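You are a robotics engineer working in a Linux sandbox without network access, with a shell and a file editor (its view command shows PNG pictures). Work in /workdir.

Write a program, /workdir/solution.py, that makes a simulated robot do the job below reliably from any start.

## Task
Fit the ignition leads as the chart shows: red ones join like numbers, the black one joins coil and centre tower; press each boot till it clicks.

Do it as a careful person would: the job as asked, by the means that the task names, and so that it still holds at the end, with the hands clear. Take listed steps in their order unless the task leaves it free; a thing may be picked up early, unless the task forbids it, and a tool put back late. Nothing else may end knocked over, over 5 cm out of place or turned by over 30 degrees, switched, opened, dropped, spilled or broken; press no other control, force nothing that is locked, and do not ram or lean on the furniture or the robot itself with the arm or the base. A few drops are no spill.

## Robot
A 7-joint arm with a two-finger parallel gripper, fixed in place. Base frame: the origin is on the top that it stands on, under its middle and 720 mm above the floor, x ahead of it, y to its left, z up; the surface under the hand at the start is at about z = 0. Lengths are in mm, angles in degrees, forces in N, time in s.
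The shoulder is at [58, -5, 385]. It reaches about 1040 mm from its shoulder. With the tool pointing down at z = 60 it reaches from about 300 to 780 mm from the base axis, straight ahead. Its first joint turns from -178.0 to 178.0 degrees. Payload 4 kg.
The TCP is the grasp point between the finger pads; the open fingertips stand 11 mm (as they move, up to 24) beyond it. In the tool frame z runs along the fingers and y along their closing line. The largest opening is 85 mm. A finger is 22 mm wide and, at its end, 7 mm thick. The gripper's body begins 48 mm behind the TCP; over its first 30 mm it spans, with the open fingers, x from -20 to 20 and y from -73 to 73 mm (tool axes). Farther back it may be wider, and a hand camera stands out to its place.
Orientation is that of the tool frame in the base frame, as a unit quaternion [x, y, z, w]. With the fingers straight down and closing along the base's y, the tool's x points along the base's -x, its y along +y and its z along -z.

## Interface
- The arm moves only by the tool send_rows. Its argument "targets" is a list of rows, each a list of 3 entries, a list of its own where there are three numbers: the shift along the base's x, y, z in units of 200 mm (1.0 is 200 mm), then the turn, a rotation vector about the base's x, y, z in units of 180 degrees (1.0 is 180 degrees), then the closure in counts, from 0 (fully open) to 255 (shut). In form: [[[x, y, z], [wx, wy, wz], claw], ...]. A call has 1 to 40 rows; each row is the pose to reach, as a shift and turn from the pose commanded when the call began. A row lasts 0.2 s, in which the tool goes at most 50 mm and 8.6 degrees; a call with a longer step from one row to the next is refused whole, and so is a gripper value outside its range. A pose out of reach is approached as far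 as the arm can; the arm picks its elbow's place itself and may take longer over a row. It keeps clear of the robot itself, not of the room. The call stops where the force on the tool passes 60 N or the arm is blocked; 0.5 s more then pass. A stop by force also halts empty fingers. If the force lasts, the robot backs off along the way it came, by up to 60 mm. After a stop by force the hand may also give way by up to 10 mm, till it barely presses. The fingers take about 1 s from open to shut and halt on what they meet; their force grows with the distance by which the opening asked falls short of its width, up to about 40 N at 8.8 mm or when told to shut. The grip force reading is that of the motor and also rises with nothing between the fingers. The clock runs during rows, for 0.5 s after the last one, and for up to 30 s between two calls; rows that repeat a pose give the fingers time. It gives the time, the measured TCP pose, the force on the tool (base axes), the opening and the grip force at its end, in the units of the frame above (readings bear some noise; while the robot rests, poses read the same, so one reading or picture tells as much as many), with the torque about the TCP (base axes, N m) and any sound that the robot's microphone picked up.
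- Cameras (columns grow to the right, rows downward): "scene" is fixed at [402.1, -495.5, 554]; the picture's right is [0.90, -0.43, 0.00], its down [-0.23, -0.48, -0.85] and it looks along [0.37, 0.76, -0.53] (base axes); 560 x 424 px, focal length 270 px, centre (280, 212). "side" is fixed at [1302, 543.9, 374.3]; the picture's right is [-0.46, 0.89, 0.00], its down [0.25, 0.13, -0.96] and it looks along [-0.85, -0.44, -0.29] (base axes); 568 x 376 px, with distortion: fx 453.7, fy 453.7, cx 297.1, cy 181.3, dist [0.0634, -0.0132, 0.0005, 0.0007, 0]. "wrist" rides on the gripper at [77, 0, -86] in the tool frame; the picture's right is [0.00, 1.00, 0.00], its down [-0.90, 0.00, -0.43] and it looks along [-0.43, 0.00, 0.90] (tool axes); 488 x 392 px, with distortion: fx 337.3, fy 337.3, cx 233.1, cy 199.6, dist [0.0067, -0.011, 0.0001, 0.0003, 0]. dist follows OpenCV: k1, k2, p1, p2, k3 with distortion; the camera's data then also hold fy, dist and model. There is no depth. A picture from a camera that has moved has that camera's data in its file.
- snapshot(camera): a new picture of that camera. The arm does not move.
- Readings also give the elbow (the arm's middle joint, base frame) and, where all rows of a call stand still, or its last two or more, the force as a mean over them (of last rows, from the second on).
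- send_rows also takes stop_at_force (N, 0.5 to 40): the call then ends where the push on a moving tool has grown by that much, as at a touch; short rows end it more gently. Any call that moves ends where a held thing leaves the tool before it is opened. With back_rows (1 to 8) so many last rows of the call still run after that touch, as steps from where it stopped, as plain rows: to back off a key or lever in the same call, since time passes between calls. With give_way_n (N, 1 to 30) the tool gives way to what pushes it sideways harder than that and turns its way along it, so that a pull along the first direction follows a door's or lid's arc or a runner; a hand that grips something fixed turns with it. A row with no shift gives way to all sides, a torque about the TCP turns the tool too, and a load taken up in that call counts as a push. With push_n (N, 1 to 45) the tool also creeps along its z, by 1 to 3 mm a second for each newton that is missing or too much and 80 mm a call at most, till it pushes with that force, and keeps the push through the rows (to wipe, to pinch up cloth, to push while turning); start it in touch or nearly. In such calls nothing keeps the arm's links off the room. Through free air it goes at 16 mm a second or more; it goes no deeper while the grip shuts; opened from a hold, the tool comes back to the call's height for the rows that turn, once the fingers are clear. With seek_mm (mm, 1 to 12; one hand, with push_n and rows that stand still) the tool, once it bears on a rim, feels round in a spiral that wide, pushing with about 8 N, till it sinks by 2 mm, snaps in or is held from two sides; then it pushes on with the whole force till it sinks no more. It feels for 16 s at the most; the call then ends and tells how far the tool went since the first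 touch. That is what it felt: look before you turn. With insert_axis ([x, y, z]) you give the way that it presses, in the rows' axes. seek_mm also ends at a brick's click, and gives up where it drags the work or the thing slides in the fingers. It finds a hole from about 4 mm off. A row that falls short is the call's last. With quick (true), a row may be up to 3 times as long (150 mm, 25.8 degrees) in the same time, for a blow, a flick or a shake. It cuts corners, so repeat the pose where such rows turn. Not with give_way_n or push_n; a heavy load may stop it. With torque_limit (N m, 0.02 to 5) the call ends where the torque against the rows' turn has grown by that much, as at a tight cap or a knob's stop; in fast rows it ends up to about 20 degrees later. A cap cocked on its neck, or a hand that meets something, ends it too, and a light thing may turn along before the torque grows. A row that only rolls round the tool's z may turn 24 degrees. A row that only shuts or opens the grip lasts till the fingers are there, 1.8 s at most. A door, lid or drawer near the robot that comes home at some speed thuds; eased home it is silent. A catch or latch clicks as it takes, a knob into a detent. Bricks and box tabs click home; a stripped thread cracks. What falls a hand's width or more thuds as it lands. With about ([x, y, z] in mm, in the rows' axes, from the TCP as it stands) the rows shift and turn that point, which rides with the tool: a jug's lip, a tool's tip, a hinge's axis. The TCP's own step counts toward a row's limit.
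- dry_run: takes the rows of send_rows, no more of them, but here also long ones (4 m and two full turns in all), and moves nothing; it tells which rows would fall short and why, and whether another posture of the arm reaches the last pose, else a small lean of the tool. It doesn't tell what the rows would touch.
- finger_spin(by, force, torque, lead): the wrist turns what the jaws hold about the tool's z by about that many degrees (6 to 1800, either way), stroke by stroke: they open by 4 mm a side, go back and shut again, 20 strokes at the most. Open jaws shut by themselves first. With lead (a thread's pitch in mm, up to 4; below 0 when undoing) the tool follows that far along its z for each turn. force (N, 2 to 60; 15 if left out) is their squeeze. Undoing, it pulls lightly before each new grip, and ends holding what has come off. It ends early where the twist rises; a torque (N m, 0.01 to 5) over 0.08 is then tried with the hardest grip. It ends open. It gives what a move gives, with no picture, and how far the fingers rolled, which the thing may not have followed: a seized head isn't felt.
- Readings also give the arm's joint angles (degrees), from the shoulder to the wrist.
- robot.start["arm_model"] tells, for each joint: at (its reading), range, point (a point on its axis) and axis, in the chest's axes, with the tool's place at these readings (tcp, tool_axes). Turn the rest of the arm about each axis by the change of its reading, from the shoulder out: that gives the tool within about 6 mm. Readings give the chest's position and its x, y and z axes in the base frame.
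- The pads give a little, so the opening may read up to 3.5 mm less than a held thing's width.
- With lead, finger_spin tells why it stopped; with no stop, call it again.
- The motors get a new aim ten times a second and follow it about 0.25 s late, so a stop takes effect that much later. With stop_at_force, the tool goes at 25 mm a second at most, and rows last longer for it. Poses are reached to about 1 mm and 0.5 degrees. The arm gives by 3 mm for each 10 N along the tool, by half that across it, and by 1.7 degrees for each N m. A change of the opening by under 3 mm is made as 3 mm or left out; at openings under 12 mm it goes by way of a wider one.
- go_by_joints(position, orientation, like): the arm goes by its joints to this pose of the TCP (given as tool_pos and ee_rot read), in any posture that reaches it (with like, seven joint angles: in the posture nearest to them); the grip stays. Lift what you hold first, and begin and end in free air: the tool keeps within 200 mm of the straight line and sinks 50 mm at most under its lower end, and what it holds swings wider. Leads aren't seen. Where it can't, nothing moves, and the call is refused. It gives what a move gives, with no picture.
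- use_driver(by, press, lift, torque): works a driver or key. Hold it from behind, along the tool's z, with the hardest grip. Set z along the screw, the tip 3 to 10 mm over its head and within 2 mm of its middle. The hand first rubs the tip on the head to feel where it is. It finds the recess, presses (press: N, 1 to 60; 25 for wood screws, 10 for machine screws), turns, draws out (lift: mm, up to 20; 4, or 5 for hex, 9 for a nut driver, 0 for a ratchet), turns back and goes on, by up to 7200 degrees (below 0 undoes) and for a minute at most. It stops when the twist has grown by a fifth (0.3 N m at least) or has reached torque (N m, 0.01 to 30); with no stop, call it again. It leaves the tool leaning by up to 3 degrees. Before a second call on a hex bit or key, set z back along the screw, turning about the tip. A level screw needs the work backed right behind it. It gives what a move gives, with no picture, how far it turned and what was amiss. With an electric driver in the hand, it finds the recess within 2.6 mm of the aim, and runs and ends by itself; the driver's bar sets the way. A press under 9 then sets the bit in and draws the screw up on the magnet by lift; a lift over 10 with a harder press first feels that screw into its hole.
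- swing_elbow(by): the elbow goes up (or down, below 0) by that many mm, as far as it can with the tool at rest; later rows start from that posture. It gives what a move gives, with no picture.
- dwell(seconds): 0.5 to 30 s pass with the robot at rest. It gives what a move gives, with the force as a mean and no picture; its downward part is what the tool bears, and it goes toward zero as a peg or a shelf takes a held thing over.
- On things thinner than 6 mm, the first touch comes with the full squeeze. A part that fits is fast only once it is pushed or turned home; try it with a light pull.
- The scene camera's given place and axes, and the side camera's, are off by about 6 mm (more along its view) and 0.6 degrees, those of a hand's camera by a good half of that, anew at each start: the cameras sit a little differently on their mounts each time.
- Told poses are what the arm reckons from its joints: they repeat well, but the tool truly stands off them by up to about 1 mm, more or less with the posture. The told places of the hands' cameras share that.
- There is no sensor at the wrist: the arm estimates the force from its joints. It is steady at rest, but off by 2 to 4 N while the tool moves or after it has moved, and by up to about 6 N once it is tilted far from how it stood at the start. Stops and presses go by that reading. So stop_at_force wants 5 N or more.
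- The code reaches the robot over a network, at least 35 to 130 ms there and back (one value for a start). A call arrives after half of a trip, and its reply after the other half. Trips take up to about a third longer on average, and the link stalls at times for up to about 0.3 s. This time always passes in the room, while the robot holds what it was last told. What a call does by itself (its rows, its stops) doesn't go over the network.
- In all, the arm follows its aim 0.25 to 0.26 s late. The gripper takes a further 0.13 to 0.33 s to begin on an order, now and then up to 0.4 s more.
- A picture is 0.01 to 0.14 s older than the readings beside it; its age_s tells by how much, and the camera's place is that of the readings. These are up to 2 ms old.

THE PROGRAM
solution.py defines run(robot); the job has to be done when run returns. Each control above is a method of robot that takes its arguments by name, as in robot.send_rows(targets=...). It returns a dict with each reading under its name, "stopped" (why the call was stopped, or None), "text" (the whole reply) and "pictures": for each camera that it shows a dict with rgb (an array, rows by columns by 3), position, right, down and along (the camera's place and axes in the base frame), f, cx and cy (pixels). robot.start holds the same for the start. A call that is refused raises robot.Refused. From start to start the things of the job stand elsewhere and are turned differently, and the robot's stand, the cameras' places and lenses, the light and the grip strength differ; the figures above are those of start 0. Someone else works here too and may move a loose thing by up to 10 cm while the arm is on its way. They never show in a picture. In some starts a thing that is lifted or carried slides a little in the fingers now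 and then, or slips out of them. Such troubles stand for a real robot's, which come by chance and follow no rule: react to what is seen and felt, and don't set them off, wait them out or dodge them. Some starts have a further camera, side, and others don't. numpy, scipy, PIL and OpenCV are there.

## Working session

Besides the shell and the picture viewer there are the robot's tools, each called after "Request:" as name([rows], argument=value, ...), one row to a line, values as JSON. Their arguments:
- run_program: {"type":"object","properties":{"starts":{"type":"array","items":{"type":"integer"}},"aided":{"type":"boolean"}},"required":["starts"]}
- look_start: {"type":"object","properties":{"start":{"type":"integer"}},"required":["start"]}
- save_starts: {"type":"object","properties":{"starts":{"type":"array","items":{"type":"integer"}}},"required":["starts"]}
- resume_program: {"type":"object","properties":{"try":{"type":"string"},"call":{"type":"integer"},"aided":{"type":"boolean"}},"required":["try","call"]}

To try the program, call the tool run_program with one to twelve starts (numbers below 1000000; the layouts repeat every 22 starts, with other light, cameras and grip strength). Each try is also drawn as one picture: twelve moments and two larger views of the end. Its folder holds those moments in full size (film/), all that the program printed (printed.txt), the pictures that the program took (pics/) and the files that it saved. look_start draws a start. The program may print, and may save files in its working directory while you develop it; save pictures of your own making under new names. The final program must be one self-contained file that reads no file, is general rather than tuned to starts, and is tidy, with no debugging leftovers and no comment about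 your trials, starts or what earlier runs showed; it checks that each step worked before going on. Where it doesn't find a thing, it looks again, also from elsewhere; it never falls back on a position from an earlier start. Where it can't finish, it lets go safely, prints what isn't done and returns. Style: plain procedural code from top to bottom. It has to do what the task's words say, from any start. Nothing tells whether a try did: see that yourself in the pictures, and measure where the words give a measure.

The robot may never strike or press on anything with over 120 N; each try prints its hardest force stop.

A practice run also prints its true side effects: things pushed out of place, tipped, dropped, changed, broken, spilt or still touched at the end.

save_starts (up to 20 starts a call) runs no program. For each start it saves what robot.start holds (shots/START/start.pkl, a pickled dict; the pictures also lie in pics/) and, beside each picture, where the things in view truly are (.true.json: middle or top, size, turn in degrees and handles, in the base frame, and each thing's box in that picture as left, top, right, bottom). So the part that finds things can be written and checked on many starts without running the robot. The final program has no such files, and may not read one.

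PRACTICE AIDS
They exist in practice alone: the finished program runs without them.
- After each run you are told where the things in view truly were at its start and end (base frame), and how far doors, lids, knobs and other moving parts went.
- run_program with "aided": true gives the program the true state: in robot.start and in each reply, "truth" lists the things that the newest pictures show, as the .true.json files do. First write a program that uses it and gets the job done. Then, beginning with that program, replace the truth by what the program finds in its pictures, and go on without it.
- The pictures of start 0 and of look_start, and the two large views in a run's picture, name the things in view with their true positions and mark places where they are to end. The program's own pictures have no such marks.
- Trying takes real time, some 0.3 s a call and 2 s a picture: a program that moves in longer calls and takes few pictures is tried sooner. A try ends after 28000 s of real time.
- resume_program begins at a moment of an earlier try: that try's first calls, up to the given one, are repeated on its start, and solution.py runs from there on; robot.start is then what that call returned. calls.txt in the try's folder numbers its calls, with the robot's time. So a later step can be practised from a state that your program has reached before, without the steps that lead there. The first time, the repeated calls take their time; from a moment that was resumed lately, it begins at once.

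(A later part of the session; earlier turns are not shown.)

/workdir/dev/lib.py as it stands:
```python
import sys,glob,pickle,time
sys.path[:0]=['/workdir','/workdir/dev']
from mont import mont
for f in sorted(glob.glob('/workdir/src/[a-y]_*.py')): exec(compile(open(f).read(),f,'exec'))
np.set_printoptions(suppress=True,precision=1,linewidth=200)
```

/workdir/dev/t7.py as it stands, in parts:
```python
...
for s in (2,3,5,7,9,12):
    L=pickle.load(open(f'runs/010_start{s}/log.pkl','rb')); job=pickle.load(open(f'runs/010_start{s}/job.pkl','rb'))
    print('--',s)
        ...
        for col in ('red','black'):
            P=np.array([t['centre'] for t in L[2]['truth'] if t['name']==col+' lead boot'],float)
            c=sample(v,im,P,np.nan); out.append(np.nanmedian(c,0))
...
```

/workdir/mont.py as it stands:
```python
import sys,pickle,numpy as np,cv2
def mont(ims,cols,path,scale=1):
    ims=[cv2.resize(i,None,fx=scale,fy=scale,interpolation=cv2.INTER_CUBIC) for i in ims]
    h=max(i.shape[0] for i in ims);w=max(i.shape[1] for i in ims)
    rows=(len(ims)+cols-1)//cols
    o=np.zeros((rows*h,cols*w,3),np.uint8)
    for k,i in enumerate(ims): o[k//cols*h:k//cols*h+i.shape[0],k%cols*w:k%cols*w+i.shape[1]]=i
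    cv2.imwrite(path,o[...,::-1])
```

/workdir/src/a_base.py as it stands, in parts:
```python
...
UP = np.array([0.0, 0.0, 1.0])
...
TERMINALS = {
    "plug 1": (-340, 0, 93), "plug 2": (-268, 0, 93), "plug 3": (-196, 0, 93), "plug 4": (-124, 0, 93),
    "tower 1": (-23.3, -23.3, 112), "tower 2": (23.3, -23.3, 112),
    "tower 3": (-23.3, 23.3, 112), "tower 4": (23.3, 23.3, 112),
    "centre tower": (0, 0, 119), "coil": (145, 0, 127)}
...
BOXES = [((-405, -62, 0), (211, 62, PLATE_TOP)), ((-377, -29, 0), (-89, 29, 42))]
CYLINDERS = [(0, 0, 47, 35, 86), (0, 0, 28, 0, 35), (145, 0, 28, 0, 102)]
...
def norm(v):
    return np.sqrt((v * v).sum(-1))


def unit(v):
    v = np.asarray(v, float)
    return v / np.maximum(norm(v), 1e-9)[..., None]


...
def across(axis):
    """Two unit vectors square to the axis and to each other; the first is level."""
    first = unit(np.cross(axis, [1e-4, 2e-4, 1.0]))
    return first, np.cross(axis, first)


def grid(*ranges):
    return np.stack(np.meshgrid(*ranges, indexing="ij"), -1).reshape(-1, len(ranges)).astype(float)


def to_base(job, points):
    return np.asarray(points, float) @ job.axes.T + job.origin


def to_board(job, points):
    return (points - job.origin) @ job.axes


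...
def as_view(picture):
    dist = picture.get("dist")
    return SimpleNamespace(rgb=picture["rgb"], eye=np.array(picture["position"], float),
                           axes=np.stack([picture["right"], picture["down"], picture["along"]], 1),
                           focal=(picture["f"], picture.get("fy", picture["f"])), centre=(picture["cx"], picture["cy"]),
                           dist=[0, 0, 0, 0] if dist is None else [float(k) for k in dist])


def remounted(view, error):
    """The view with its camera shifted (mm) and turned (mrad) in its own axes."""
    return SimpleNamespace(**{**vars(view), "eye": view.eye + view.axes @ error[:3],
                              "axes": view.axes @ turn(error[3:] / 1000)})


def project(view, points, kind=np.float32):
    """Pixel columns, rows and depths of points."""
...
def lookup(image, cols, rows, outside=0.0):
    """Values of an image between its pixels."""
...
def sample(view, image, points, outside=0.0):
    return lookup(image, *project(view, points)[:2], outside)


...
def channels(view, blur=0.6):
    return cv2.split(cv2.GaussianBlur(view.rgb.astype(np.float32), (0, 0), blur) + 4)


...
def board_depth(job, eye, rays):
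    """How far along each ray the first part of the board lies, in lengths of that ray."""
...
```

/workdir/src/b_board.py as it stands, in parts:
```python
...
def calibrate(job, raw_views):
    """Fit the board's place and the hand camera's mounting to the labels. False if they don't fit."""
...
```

```bash
cd /workdir && cat > src/c_leads.py <<'E'


# ---------------------------------------------------------------- finding the leads

CABLE = {"red": 455, "black": 265}
BOOT_LENGTH = 50
SEATED = 18
BOOT_PROFILE = np.array([(2, 8.8), (8, 8.4), (15, 8.3), (22, 8.3), (29, 8.5), (34, 8.8), (39, 7.5), (44, 6.0), (49, 4.8),
                         (56, 4.0)])
EDGE_BIAS = {"red": 0.3, "black": 0.5}


def read_light(job, views):
    """The colour of the grey plug block, by which all pictures are balanced."""
    spots = to_base(job, grid((-304, -232, -160), np.arange(-20, 21, 5), [42]))
    job.grey = np.nanmedian(np.concatenate([sample(v, v.rgb.astype(np.float32), spots, np.nan) for v in views]), 0)


def outline(mask, unknown):
    """Signed distance in pixels to the edge of a mask, above 0 inside, from a mask of twice the size."""
    inside = cv2.distanceTransform(np.uint8(mask), cv2.DIST_L2, 5)
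    outside = cv2.distanceTransform(np.uint8(~mask), cv2.DIST_L2, 5)
    signed = np.clip(np.where(mask, inside - 0.5, 0.5 - outside), -200, 200) / 2
    return [cv2.resize(np.float32(image), None, fx=0.5, fy=0.5, interpolation=cv2.INTER_AREA) for image in (signed, ~unknown)]


def find_colours(job, view, open_fingers=True):
    """Give a view its maps of red and black: distance to the edge, whether it can tell, and the board's depth."""
    height, width = view.rgb.shape[:2]
    cols, rows = np.meshgrid(np.arange(width), np.arange(height))
    rays = np.stack([(cols - view.centre[0]) / view.focal[0], (rows - view.centre[1]) / view.focal[1], np.ones(cols.shape)], -1) @ view.axes.T
    depth = board_depth(job, view.eye, rays)
    on_cap = cv2.dilate(np.uint8(norm(to_board(job, view.eye + rays * depth[..., None])[..., :2]) < 50), np.ones((5, 5)))
    balanced = np.stack(channels(view, 0.5), -1) / np.float32(job.grey + 4)
    r, g, b, on_cap = [cv2.resize(image, None, fx=2, fy=2) for image in (*cv2.split(balanced), on_cap)]
    bright, dim = np.maximum(np.maximum(r, g), b), np.minimum(np.minimum(r, g), b)
    red = r / np.maximum(g, b) > 2.15 + 0.6 * on_cap
    black = (3 * bright - 2 * dim < 0.85) & ~red
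    fingers = np.zeros(red.shape, np.uint8)
    for corners in FINGER_SHAPES if open_fingers else ():
        pixels = np.stack(project(view, job.at + corners @ job.at_r.T)[:2], 1)
        cv2.fillConvexPoly(fingers, cv2.convexHull(np.int32(2 * pixels)), 1)
    fingers = fingers > 0
    under_red = cv2.dilate(np.uint8(red), np.ones((7, 7))) > 0
    view.maps = {"red": cv2.merge(outline(red & ~fingers, fingers) + [depth]),
                 "black": cv2.merge(outline(black & ~fingers, fingers | under_red & ~black) + [depth])}
    return view


FINGER_SHAPES = [np.concatenate([grid((-13, 13), (40 * side, 52 * side), [13]), grid((-20, 20), (38 * side, 76 * side), [-40])])
                 for side in (-1, 1)]


def measure(view, colour, points):
    """How deep inside that colour points appear (mm, below 0 outside), and whether the view can tell."""
    cols, rows, depth = project(view, points)
    signed, known, board = np.moveaxis(lookup(view.maps[colour], cols, rows), -1, 0)
    return (signed + EDGE_BIAS[colour]) * depth / view.focal[0], (known > 0.99) & (depth > 60) & (depth < board + 4)


def thickness(views, colour, points):
    """The radius of lead that all views allow round points; -99 where fewer than two can tell."""
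    least, count = np.full(len(points), 99, np.float32), np.zeros(len(points), int)
    left = np.arange(len(points))
    for view in views:
        inside, known = measure(view, colour, points[left])
        least[left] = np.minimum(least[left], np.where(known, inside, 99))
        count[left] += known
        left = left[least[left] > -8]
    return np.where(count >= 2, least, -99)


def carve(job, views, colour):
    """Points over the bench that lie in leads of a colour, with the thickness there."""
    points = to_base(job, grid(np.arange(-560, 440, 8), np.arange(-400, 200, 8), np.arange(-92, 380, 8)))
    points = points[thickness(views, colour, points) > -6]
    points = points[room_round(job, points, chart=False) > -4]
    points = (points[:, None] + grid(*[(-8 / 3, 0, 8 / 3)] * 3)).reshape(-1, 3)
    thick = thickness(views, colour, points)
    return points[thick > 0.5], thick[thick > 0.5]


def room_round(job, points, chart=True):
    """Distance from points to the bench, the board with its terminals, the robot's stand and the chart."""
    p = to_board(job, points)
    u, v, z = np.moveaxis(p, -1, 0)
    room = np.maximum(z, -300 - v) if chart else np.maximum(z, -240 - v)
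    for low, high in BOXES:
        room = np.minimum(room, norm(np.maximum(np.maximum(low - p, p - high), 0)) - 5 * ((p > low) & (p < high)).all(-1))
    posts = [(u0, v0, 5, 0, z0) for u0, v0, z0 in TERMINALS.values()]
    for u0, v0, radius, low, high in CYLINDERS + posts:
        side, over = np.hypot(u - u0, v - v0) - radius, np.maximum(z - high, low - z)
        room = np.minimum(room, np.hypot(np.maximum(side, 0), np.maximum(over, 0)) + np.minimum(np.maximum(side, over), 0))
    return room


def boot_score(views, colour, mouth, axis, blur, least_views=2):
    """How well the outlines of boots fit the views, 1 at best. The axis points out of the mouth."""
    total, count = 0, 0
    back, radius = BOOT_PROFILE[:, :1], BOOT_PROFILE[:, 1:]
    for view in views:
        ray = unit(mouth - 20 * axis - view.eye)
        side = unit(np.cross(axis, ray))
        ahead = np.cross(side, axis) * -np.sign((axis * ray).sum(-1, keepdims=True))
        spine = mouth[:, None] - back * axis[:, None]
        rim = [mouth + 8.3 * (np.cos(a) * ahead + np.sin(a) * side) for a in (-0.8, -0.4, 0, 0.4, 0.8)]
        edge = np.concatenate([spine + radius * side[:, None], spine - radius * side[:, None], np.stack(rim, 1)], 1)
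        inside, known = measure(view, colour, np.concatenate([edge, spine[:, 1::2]], 1))
        miss = np.concatenate([inside[:, :-5], np.minimum(inside[:, -5:] - 0.7 * radius[1::2, 0], 0)], 1) / blur
        fit = 1 - np.where(miss > 0, 1, 2.5) * miss ** 2 / (miss ** 2 + np.where(miss > 0, 1, 2.5))
        weight = known * np.r_[np.ones(20), np.full(5, 2), np.ones(5)]
        total, count = total + (weight * fit).sum(1), count + weight.sum(1)
    return total / np.maximum(count, 35 * least_views)


def climb(score, x, spread, rounds=12, tries=48):
    """Improve each row of x by random steps that get smaller. Gives the rows and their scores."""
    random = np.random.default_rng(0)
    for k in range(rounds):
        steps = random.normal(size=(tries, 1, x.shape[1])) * spread * 0.08 ** (k / rounds) * random.uniform(0.2, 1, (tries, 1, 1))
        steps[0] = 0
        scores = score((x + steps).reshape(-1, x.shape[1])).reshape(tries, -1)
        x = x + steps[scores.argmax(0), 0]
    return x, scores.max(0)


def fit_boots(views, colour, mouths, axes, blur, spread=3.0):
    def score(x):
        axis = unit(x[:, 3:])
        return boot_score(views, colour, x[:, :3] + 20 * axis, axis, blur)

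    x, scores = climb(score, np.c_[mouths - 20 * axes, axes], np.repeat((spread, spread / 18), 3), rounds=16)
    return x[:, :3] + 20 * unit(x[:, 3:]), unit(x[:, 3:]), scores


def best_apart(mouths, axes, scores, count):
    """Indices of the best boots that are not the same boot twice."""
    kept = []
    middles = mouths - 20 * axes
    for k in np.argsort(-scores)[:3000]:
        if all(norm(middles[k] - middles[j]) > (16 if axes[k] @ axes[j] > 0.7 else 0) for j in kept):
            kept.append(k)
            if len(kept) == count:
                break
    return kept


def find_boots(job, views, colour, points, thick):
    """Boots of a colour among carved points, best first."""
    order = np.argsort(-thick)[:np.count_nonzero(thick > 5.3)]
    seeds = points[order[np.sort(np.unique(points[order] // 7, axis=0, return_index=True)[1])[:1500]]]
    k = np.arange(240) + 0.5
    ways = np.stack([np.cos(2.39996 * k), np.sin(2.39996 * k), 0 * k], 1) * np.sqrt(1 - (k / 120 - 1) ** 2)[:, None] + np.outer(k / 120 - 1, UP)
    axes, mouths = np.tile(ways, (len(seeds), 1)), (seeds[:, None] + 17 * ways).reshape(-1, 3)
    for back, least in ((46, -1.5), (5, 1.5), (30, 2.5)):
        keep = thickness(views, colour, mouths - back * axes) > least
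        mouths, axes = mouths[keep], axes[keep]
    if not len(mouths):
        return []
    keep = best_apart(mouths, axes, boot_score(views, colour, mouths, axes, 3.0), 40 if colour == "red" else 16)
    mouths, axes, _ = fit_boots(views, colour, mouths[keep], axes[keep], 2.5, 5.0)
    mouths, axes, scores = fit_boots(views, colour, mouths, axes, 1.5, 2.0)
    boots = []
    for k in np.argsort(-scores):
        middle = mouths[k] - 18 * axes[k]
        if scores[k] > 0.4 and all(norm(middle - b.mouth + 18 * b.axis) > 14 for b in boots):
            boots.append(SimpleNamespace(colour=colour, mouth=mouths[k], axis=axes[k], score=scores[k]))
    return boots


def trace(views, boot, ends):
    """Follow the cable from a boot for its known length. Gives the cost and the path to each of the ends."""
    steps = round(CABLE[boot.colour] / 10)
    bends = np.array([(0, 0)] + [(size * np.cos(a), size * np.sin(a)) for size, n in ((0.1, 6), (0.22, 10), (0.4, 12))
                                 for a in np.arange(n) * 2 * np.pi / n + size])
    paths, ways, costs = (boot.mouth - BOOT_LENGTH * boot.axis)[None, None], -boot.axis[None], np.zeros(1)
    found = [(np.inf, None)] * len(ends)
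    for step in range(1, steps + 3):
        first, second = across(ways)
        ways = unit(ways[:, None] + bends[:, :1] * first[:, None] + bends[:, 1:] * second[:, None])
        points = paths[:, -1:] + 10 * ways
        seen = 0
        costs = costs[:, None] + 14 * norm(bends) ** 2
        for view in views:
            inside, known = measure(view, boot.colour, points)
            costs = costs + np.where(known, np.minimum(np.maximum(3.2 - inside, 0) ** 2 / 8, 3), 0.12)
            seen = seen + known
        costs, points, ways = (costs + 0.5 * (seen < 2)).ravel(), points.reshape(-1, 3), ways.reshape(-1, 3)
        order = np.argsort(costs)[:4000]
        cells = np.c_[points[order] // 4, ways[order] // 0.25] @ 211.0 ** np.arange(6)
        keep = order[np.sort(np.unique(cells, return_index=True)[1])[:300]]
        paths, ways, costs = np.concatenate([paths[keep // len(bends)], points[keep, None]], 1), ways[keep], costs[keep]
        for k, end in enumerate(ends if step >= steps - 3 else ()):
            total = costs + (norm(paths[:, -1] - end.mouth + BOOT_LENGTH * end.axis) / 5) ** 2 + 10 * (1 - ways @ end.axis)
            if total.min() < found[k][0]:
                found[k] = (total.min(), paths[total.argmin()])
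    return found
E
cat > dev/t8.py <<'E'
from lib import *
ims=[]
for s in eval(sys.argv[1]):
    L=pickle.load(open(f'runs/010_start{s}/log.pkl','rb')); job=pickle.load(open(f'runs/010_start{s}/job.pkl','rb'))
    V=[remounted(as_view(p),job.mount_error) for p in L]; read_light(job,V); t=time.time()
    for v,p in zip(V[:4],L): job.at,job.at_r=p['P'],p['R']; find_colours(job,v)
    V=V[:4]; print('--',s,job.grey,time.time()-t)
    im=V[2].rgb.copy(); im=cv2.resize(im,None,fx=2,fy=2)
    for col in ('red','black'):
        T=np.array([t['centre'] for t in L[2]['truth'] if t['name']==col+' lead boot'],float)
        t=time.time(); pts,th=carve(job,V,col); t1=time.time(); B=find_boots(job,V,col,pts,th); print(col,len(pts),(th>5.3).sum(),len(T),'%.1f %.1f'%(t1-t,time.time()-t1))
        for k,b in enumerate(B):
            c=b.mouth-25*b.axis; e=c-T[norm(T-c).argmin()]
            t=time.time(); f=trace(V,b,B); j=int(np.argmin([x[0] for x in f]))
            print('  ',k,'%.2f'%b.score,to_board(job,c),'err',e@job.axes,'->',j,np.sort([x[0] for x in f])[:2],'%.1f'%(time.time()-t))
            px=np.int32(2*np.stack(project(V[2],np.array([b.mouth,b.mouth-50*b.axis]))[:2],1))
            cv2.line(im,px[0],px[1],(0,255,0),2); cv2.putText(im,str(k),px[0],0,.6,(255,255,255),2)
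            cv2.polylines(im,[np.int32(2*np.stack(project(V[2],f[j][1])[:2],1))],False,(0,255,255),1)
    m=np.zeros(V[0].rgb.shape,np.uint8); m[...,0]=(V[0].maps['red'][...,0]>0)*255; m[...,1]=(V[0].maps['black'][...,0]>0)*255; m[...,2]=(1-V[0].maps['red'][...,1])*128
    ims+=[im[80:620],cv2.resize(m,None,fx=2,fy=2)[80:620]]
mont(ims,2,'m.png',.9)
E
python dev/t8.py "(2,3,12)"
```

```text
-- 2 [147.5 125.8 116.9] 0.6306822299957275
red 10951 1292 8 0.5 0.5
   0 0.92 [ 241.2 -150.5    6.4] err [-0.4  0.6 -1.6] -> 5 [ 7.2 39.8] 0.1
   1 0.90 [ 100.6 -212.4    6.2] err [-0.8  0.6 -1.8] -> 4 [35.1 36.7] 0.1
   2 0.90 [ 167.2 -254.9    5.7] err [-0.7  0.7 -2.3] -> 3 [ 29.2 629.9] 0.1
   3 0.83 [-336.  -259.5    6.1] err [ 0.3  0.  -1.9] -> 2 [ 28.  156.4] 0.1
   4 0.75 [-382.  -111.7   20.3] err [-0.7 -0.7 -2.7] -> 1 [ 36.6 165.2] 0.1
   5 0.73 [-260.4 -128.4    6.5] err [-0.   0.5 -2.5] -> 0 [  6.9 282.6] 0.1
   6 0.73 [-404.6 -109.7    7.6] err [ 0.7 -0.2 -0.4] -> 7 [11.3 21. ] 0.1
   7 0.72 [  97.6 -130.5    6.5] err [-0.5 -0.2 -1.5] -> 6 [10.4 19.3] 0.1
   8 0.54 [  85.2 -130.9    6.1] err [-12.9  -0.6  -1.9] -> 0 [3678.9 6083.4] 0.1
   9 0.53 [-254.6 -126.9    4.8] err [ 5.8  2.  -4.2] -> 6 [3402.1 3759.4] 0.1
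   10 0.52 [  56.6 -132.1    6.1] err [-41.5  -1.9  -1.9] -> 6 [20.4 58.8] 0.1
black 3193 284 2 0.1 0.2
   0 0.90 [196.8 -95.    5.5] err [-1.   0.8 -2.5] -> 1 [12.1 47.1] 0.1
   1 0.87 [-116.3 -100.6    6.3] err [ 0.5 -0.5 -1.7] -> 0 [12.3 36.9] 0.1
   2 0.50 [-110.2  -99.3   -5.2] err [  6.6   0.8 -13.2] -> 2 [1885.3 2554.1] 0.1
   3 0.43 [187.8 -96.7  17.8] err [-10.1  -0.9   9.8] -> 1 [1973.5 2064.4] 0.1
   4 0.42 [220.4 -92.9  -8.3] err [ 22.5   2.9 -16.3] -> 4 [1800.8 2708.9] 0.1
-- 3 [137.6 118.1 119.4] 0.29708075523376465
red 11851 985 8 0.4 0.5
   0 0.92 [ 207.8 -141.8    6.2] err [-1.3  1.1 -1.8] -> 6 [24.7 35.7] 0.1
   1 0.90 [ 261.7 -263.9    5.5] err [-0.6  1.3 -2.5] -> 7 [26.2 34.6] 0.1
   2 0.90 [ 122.3 -210.2    5.8] err [-1.3  1.5 -2.2] -> 11 [ 57.5 156. ] 0.1
   3 0.89 [-380.1 -180.2    6.8] err [-0.2  2.5 -1.2] -> 2 [ 26.9 183.6] 0.1
   4 0.87 [-403.7 -150.5    8.1] err [-0.4  3.3 -1.9] -> 5 [18.2 56.8] 0.1
   5 0.82 [ 95.6 -88.6   6.8] err [-0.2  0.8 -2.2] -> 4 [18.2 65.5] 0.1
   6 0.81 [-273.9 -263.6   20.4] err [-0.2  2.4 -1.6] -> 0 [ 22.9 175.8] 0.1
   7 0.75 [-241.7 -248.9    6.2] err [-0.5  2.9 -1.8] -> 1 [26.5 52.1] 0.1
   8 0.62 [ 290.2 -269.6  -13. ] err [ 27.9  -4.4 -21. ] -> 8 [3736.3 5845.6] 0.1
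   9 0.60 [ 247.4 -259.5   21.1] err [-14.8   5.7  13.1] -> 9 [6541.3 7137.8] 0.1
   10 0.53 [ 92.6 -89.1   5.6] err [-3.2  0.2 -3.4] -> 10 [6573.  6916.5] 0.1
   11 0.52 [-271.2 -261.9   20.2] err [ 2.5  4.1 -1.8] -> 12 [4835.4 5430.7] 0.1
   12 0.49 [-231.8 -248.4    2.3] err [ 9.4  3.5 -5.7] -> 12 [6970.  7789.5] 0.1
   13 0.44 [-403.9 -179.2   -5.8] err [-24.    3.5 -13.8] -> 12 [6339.8 6520.9] 0.1
black 8049 2709 2 0.6 0.4
   0 0.93 [171.9 -96.    5. ] err [-1.   2.4 -3. ] -> 1 [18.  62.5] 0.1
   1 0.90 [-141.  -104.2    6.4] err [ 0.7  2.5 -1.6] -> 0 [  18.9 2053. ] 0.1
   2 0.65 [-132.7 -104.     3.4] err [ 9.   2.7 -4.6] -> 4 [1284.5 1346.1] 0.1
   3 0.59 [-476.4   44.4   11. ] err [-334.6  151.1    3. ] -> 4 [2081.3 2118.9] 0.1
   4 0.58 [-484.7   44.6    4. ] err [-342.9  151.3   -4. ] -> 4 [2115.5 2185.2] 0.1
   5 0.56 [-157.5 -104.7  -12.5] err [-15.8   2.  -20.5] -> 5 [1654.8 2269.7] 0.1
   6 0.48 [-480.6   40.     9.5] err [-338.9  146.7    1.5] -> 6 [2119.9 2949.8] 0.1
-- 12 [172.  148.  136.8] 0.2888960838317871
red 8111 613 8 0.2 0.5
   0 0.90 [ 197.3 -189.2    5.1] err [-1.6 -0.5 -2.9] -> 3 [44.9 77.7] 0.1
   1 0.83 [128.7 -74.9  14.2] err [-2.1 -1.1 -3.8] -> 5 [47.6 50.5] 0.3
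   2 0.81 [  29.2 -133.9    5.7] err [-1.6 -0.1 -2.3] -> 4 [  66.5 1035.4] 0.2
   3 0.79 [-305.5 -180.3    6. ] err [-0.3  0.5 -2. ] -> 1 [ 51.6 364.2] 0.1
   4 0.78 [-471.   -78.     6.6] err [-0.8  0.8 -1.4] -> 2 [65.4 99.9] 0.2
   5 0.72 [-345.8 -211.     5.8] err [-0.6  0.8 -2.2] -> 1 [ 44.4 156.6] 0.1
   6 0.70 [-217.9 -260.     6.2] err [ 0.3  0.8 -1.8] -> 7 [45.4 70.5] 0.1
   7 0.68 [ 282.3 -215.5    5.7] err [-1.6 -0.8 -2.3] -> 6 [ 45.1 415.7] 0.1
   8 0.56 [ 272.9 -211.5   18.3] err [-10.9   3.3  10.3] -> 8 [7165.2 7500. ] 0.2
   9 0.53 [  23.8 -133.8    9. ] err [-7.  -0.1  1. ] -> 7 [3674.3 3943.3] 0.1
black 2858 239 2 0.5 0.2
   0 0.90 [178.1 -86.4   4.7] err [-1.7  1.3 -3.3] -> 3 [249.7 355.7] 0.1
   1 0.61 [170.6 -84.4   5.6] err [-9.2  3.3 -2.4] -> 1 [1563.9 1672.2] 0.1
   2 0.54 [-125.3  -40.3   -3. ] err [  5.9   4.5 -19. ] -> 2 [1989.5 2896.1] 0.1
   3 0.53 [-130.3  -42.7   13.6] err [ 0.9  2.1 -2.4] -> 0 [ 65.8 111.2] 0.1
   4 0.51 [133.9 -16.3 122.7] err [-45.9  71.5 114.7] -> 0 [1253.  1294.9] 0.1
```

View /workdir/m.png

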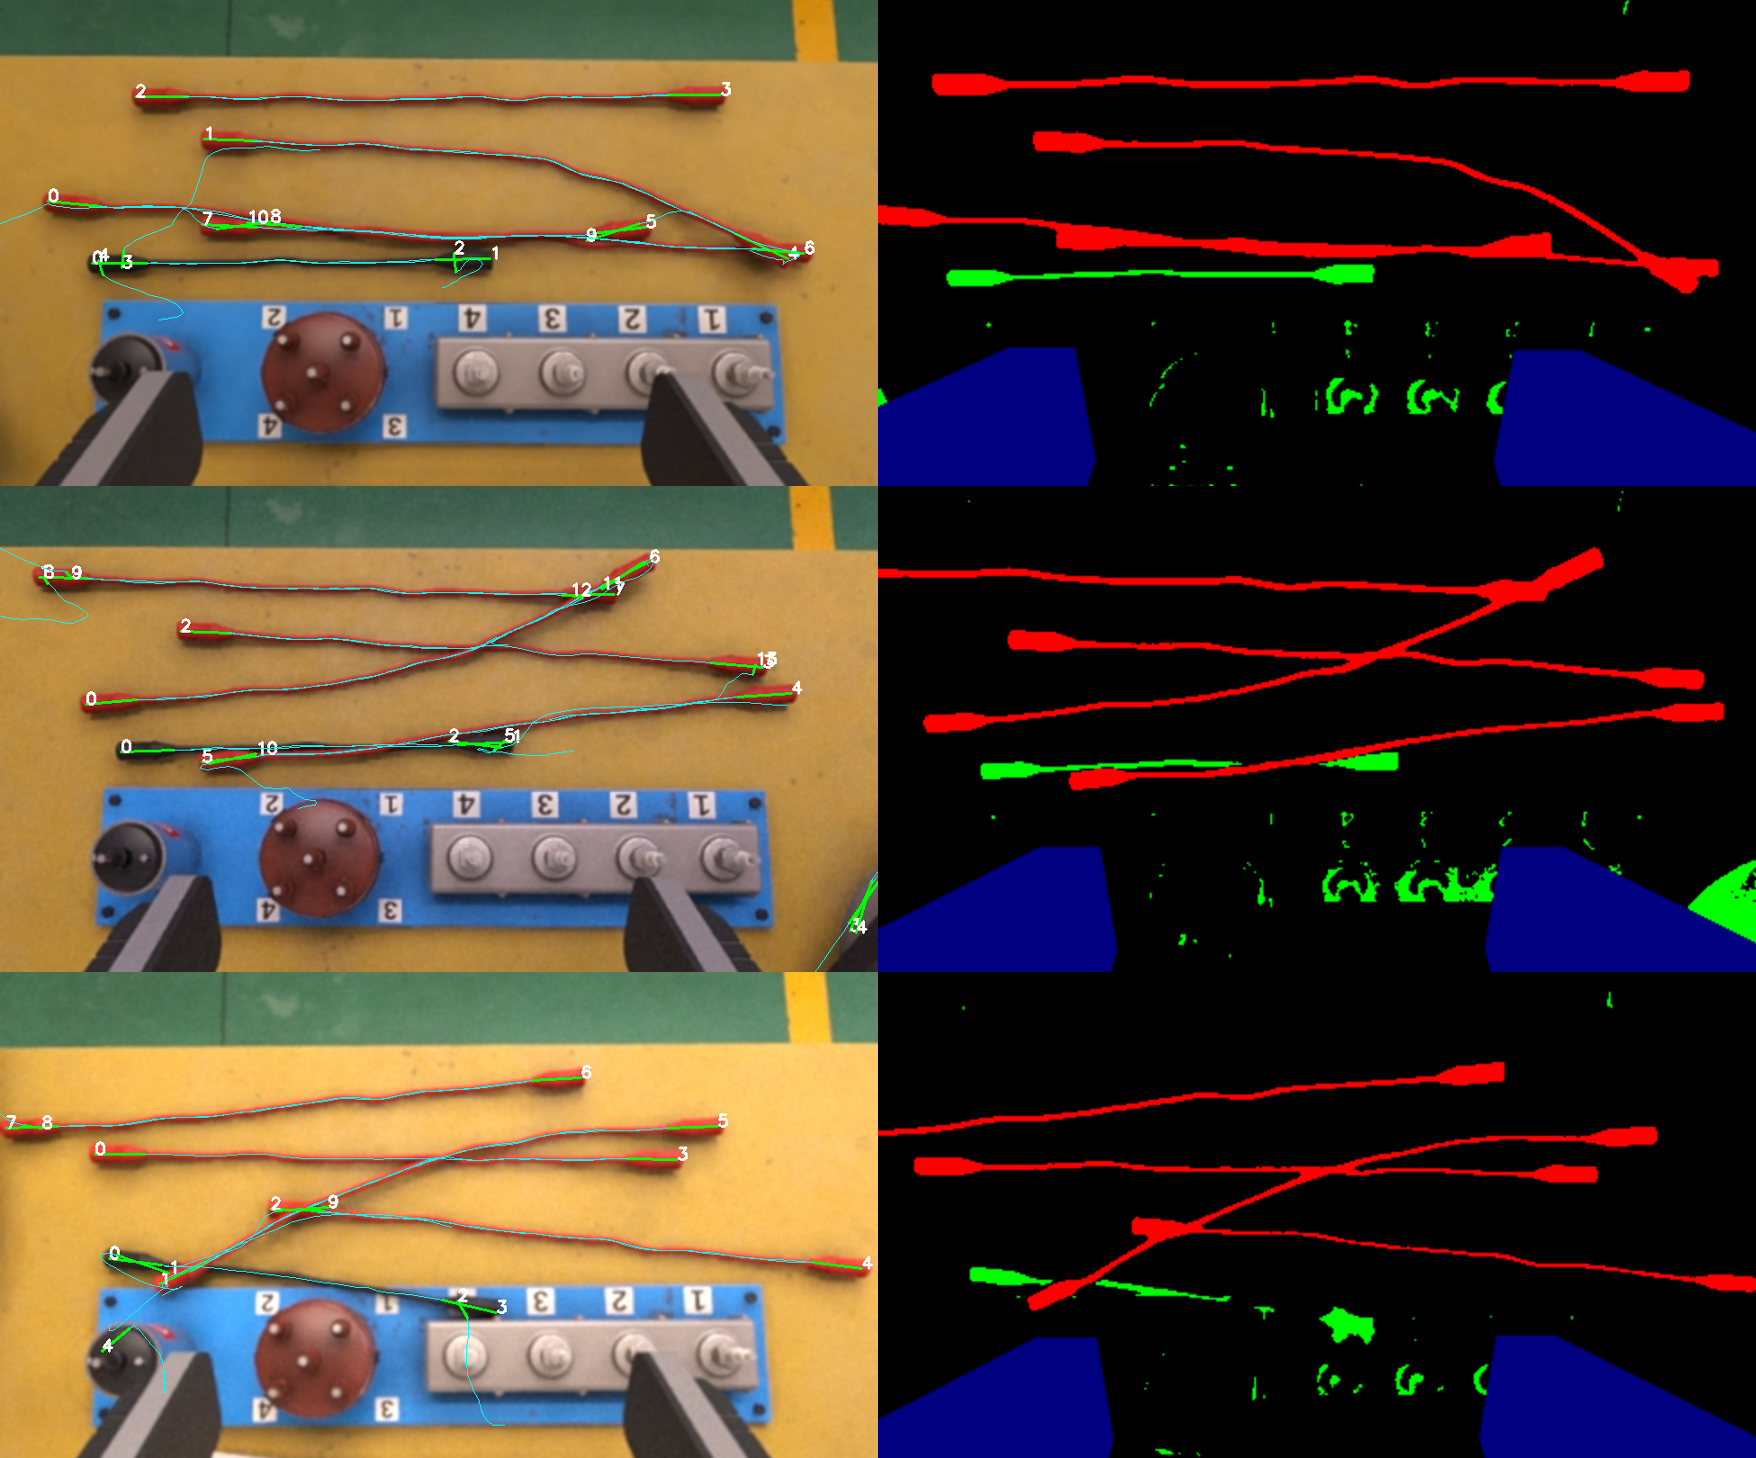

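```bash
cd /workdir && cat > dev/t9.py <<'E'
from lib import *
import lib
for top in (7.4,8.6,9.6):
  lib.PLATE_TOP=top; E=[]; E2=[]; M=[]; R=[]
  for s in (2,3,5,7,9,12):
    L=pickle.load(open(f'runs/010_start{s}/log.pkl','rb')); job=pickle.load(open(f'runs/010_start{s}/job.pkl','rb'))
    calibrate(job,[as_view(p) for p in L]); M.append(job.mount_error); R.append(job.dbg[1])
    V=[remounted(as_view(p),job.mount_error) for p in L]; read_light(job,V)
    for v,p in zip(V,L): job.at,job.at_r=p['P'],p['R']; find_colours(job,v)
    for col in ('red','black'):
        T=np.array([t['centre'] for t in L[2]['truth'] if t['name']==col+' lead boot'],float)
        B=find_boots(job,V[:4],col,*carve(job,V[:4],col))
        for b in B:
            if b.score<.75: continue
            c=b.mouth-25*b.axis; t=T[norm(T-c).argmin()]; E.append((c-t)@job.axes)
            m,a,sc=fit_boots(V[4:],col,b.mouth[None],b.axis[None],1.0,2)
            if sc[0]>.7: E2.append(((m-25*a)[0]-t)@job.axes)
  np.set_printoptions(precision=2)
  print(top,np.mean(R),np.mean(M,0),np.mean(E,0),np.std(E,0),len(E2),np.mean(E2,0),np.std(E2,0))
E
python dev/t9.py
```

```text
7.4 0.1435156921860544 [-0.48  0.11 -0.33 -0.45  3.18  0.09] [-0.3   0.45 -1.9 ] [0.72 1.1  0.8 ] 9 [-0.22  0.03 -1.37] [0.51 1.11 0.74]
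8.6 0.15499678998264935 [-0.42  0.92 -1.35  0.84  3.37  1.82] [-0.57  0.43 -1.65] [0.64 1.17 0.76] 9 [-0.34 -0.16 -0.44] [0.49 1.02 0.71]
9.6 0.19861662290738025 [-0.31  1.38 -2.18  1.54  3.43  3.  ] [-0.72  0.35 -1.56] [0.91 1.32 0.86] 8 [-0.5  -0.62  0.06] [0.6  0.78 0.89]
```

```bash
cd /workdir && cat > /tmp/v.py <<'E'
import sys; sys.path[:0]=['dev','.']
from lib import *
ims=[]
for s in (0,2,9,12,19,101,105,110):
    st=pickle.load(open(f'shots/{s}/start.pkl','rb'))
    for c in ('scene','side'):
        v=as_view(st['pictures'][c]); im=cv2.resize(v.rgb,None,fx=2,fy=2)
        a=np.linspace(0,2*np.pi,60)
        for r,z,col in ((200,100,(0,255,0)),(200,0,(0,255,255)),(70,400,(255,0,255))):
            P=np.stack([58+r*np.cos(a),r*np.sin(a),z+0*a],1); x,y,d=project(v,P)
            if d.min()>50: cv2.polylines(im,[np.int32(2*np.stack([x,y],1))],True,col,1)
        x,y,d=project(v,np.array([58,0,150.])); x=int(np.clip(2*x,220,im.shape[1]-220)); y=int(np.clip(2*y,200,im.shape[0]-200))
        ims.append(im[y-200:y+200,x-220:x+220])
mont(ims,4,'m.png',1)
print(st['arm_model'])
E
python /tmp/v.py
```

```text
{'at': [51.14, 18.54, -4.69, 94.2, 1.65, 67.27, 123.77], 'range': [[-175.0, 175.0], [-126.0, 126.0], [-175.0, 175.0], [2.0, 145.0], [-175.0, 175.0], [-117.0, 117.0], [-175.0, 175.0]], 'point': [[60.0, 0.0, -128.3], [64.2, -3.4, 0.0], [111.1, 44.7, 199.5], [147.8, 100.4, 399.1], [249.6, 263.8, 319.0], [303.8, 345.1, 278.1], [303.8, 345.4, 110.7]], 'axis': [[0.0, 0.0, 1.0], [-0.7786, 0.6275, 0.0], [-0.1995, -0.2476, -0.9481], [-0.8247, 0.565, 0.026], [-0.5133, -0.7668, 0.3854], [-0.8312, 0.556, -0.0006], [-0.0011, -0.0006, 1.0]], 'slides': [False, False, False, False, False, False, False], 'tcp': [304.0, 345.4, -31.4], 'tool_axes': [[-1.0, 0.0003, -0.0011], [0.0003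, 1.0, 0.0006], [0.0011, 0.0006, -1.0]]}
```

View /workdir/m.png

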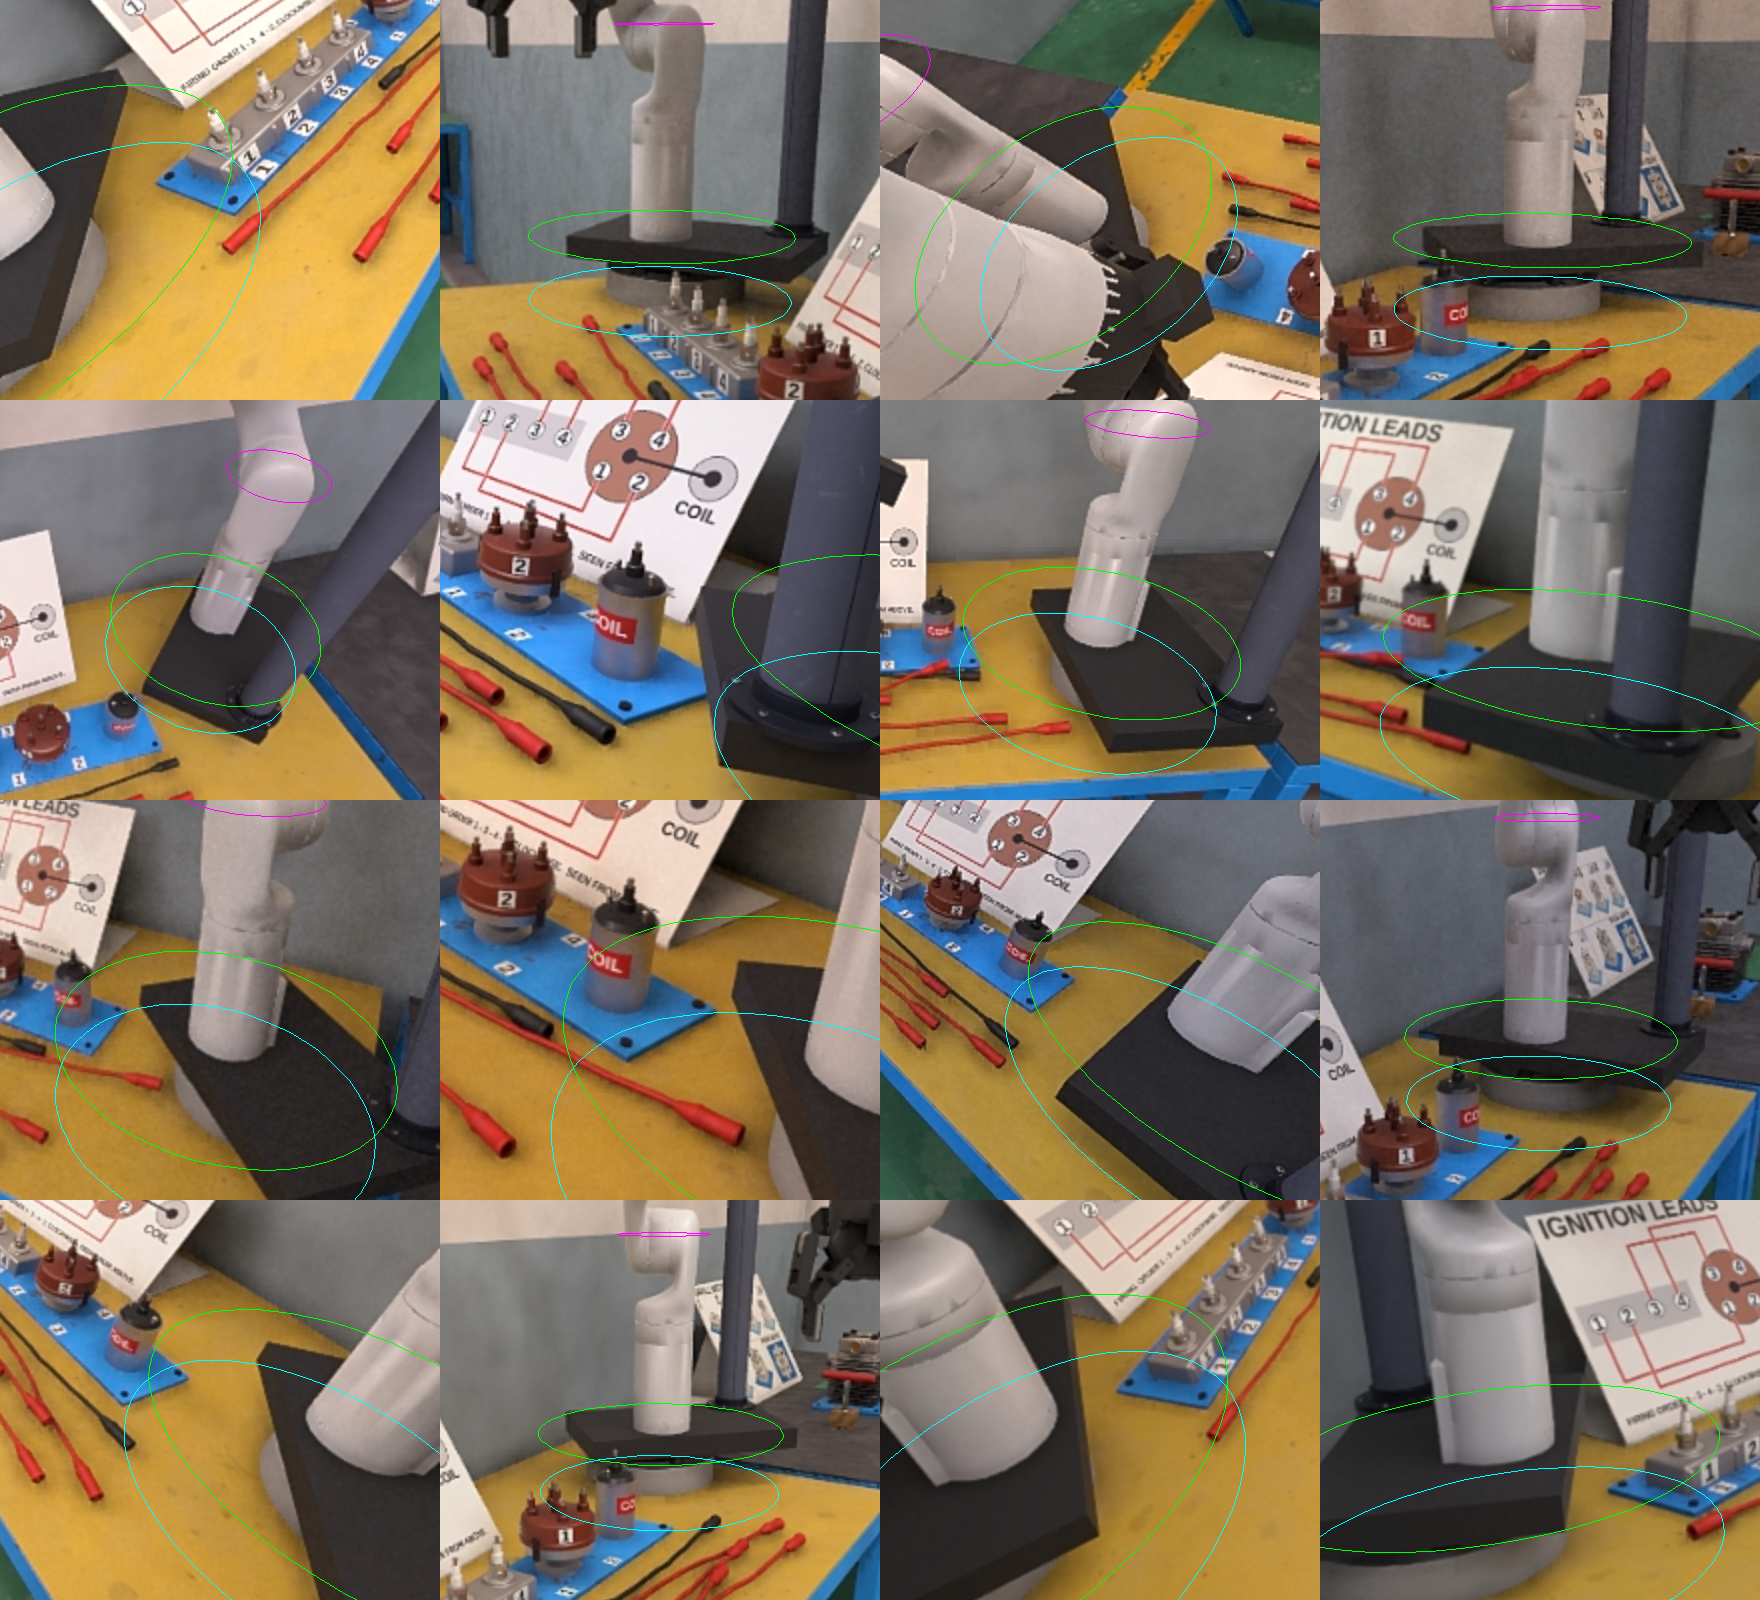

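```bash
cd /workdir && cat > /tmp/v.py <<'E'
import sys; sys.path[:0]=['dev','.']
from lib import *
ims=[]
for s in (0,9,12,19,101,105):
    st=pickle.load(open(f'shots/{s}/start.pkl','rb'))
    v=as_view(st['pictures']['scene'])
    o=np.arange(-250,350,1.); P=grid(o,o,[100]).reshape(600,600,3)
    im=np.clip(sample(v,v.rgb,P)*1.6,0,255).astype(np.uint8)
    for k in range(-200,350,50):
        im[k+250,::4]=(0,255,0); im[::4,k+250]=(0,255,0); cv2.putText(im,'x%d'%k,(0,k+250),0,.4,(255,255,255)); cv2.putText(im,'y%d'%k,(k+250,10),0,.4,(255,255,255))
    ims.append(im)
mont(ims,3,'m.png',1)
E
python /tmp/v.py
```

```text
(no output)
```

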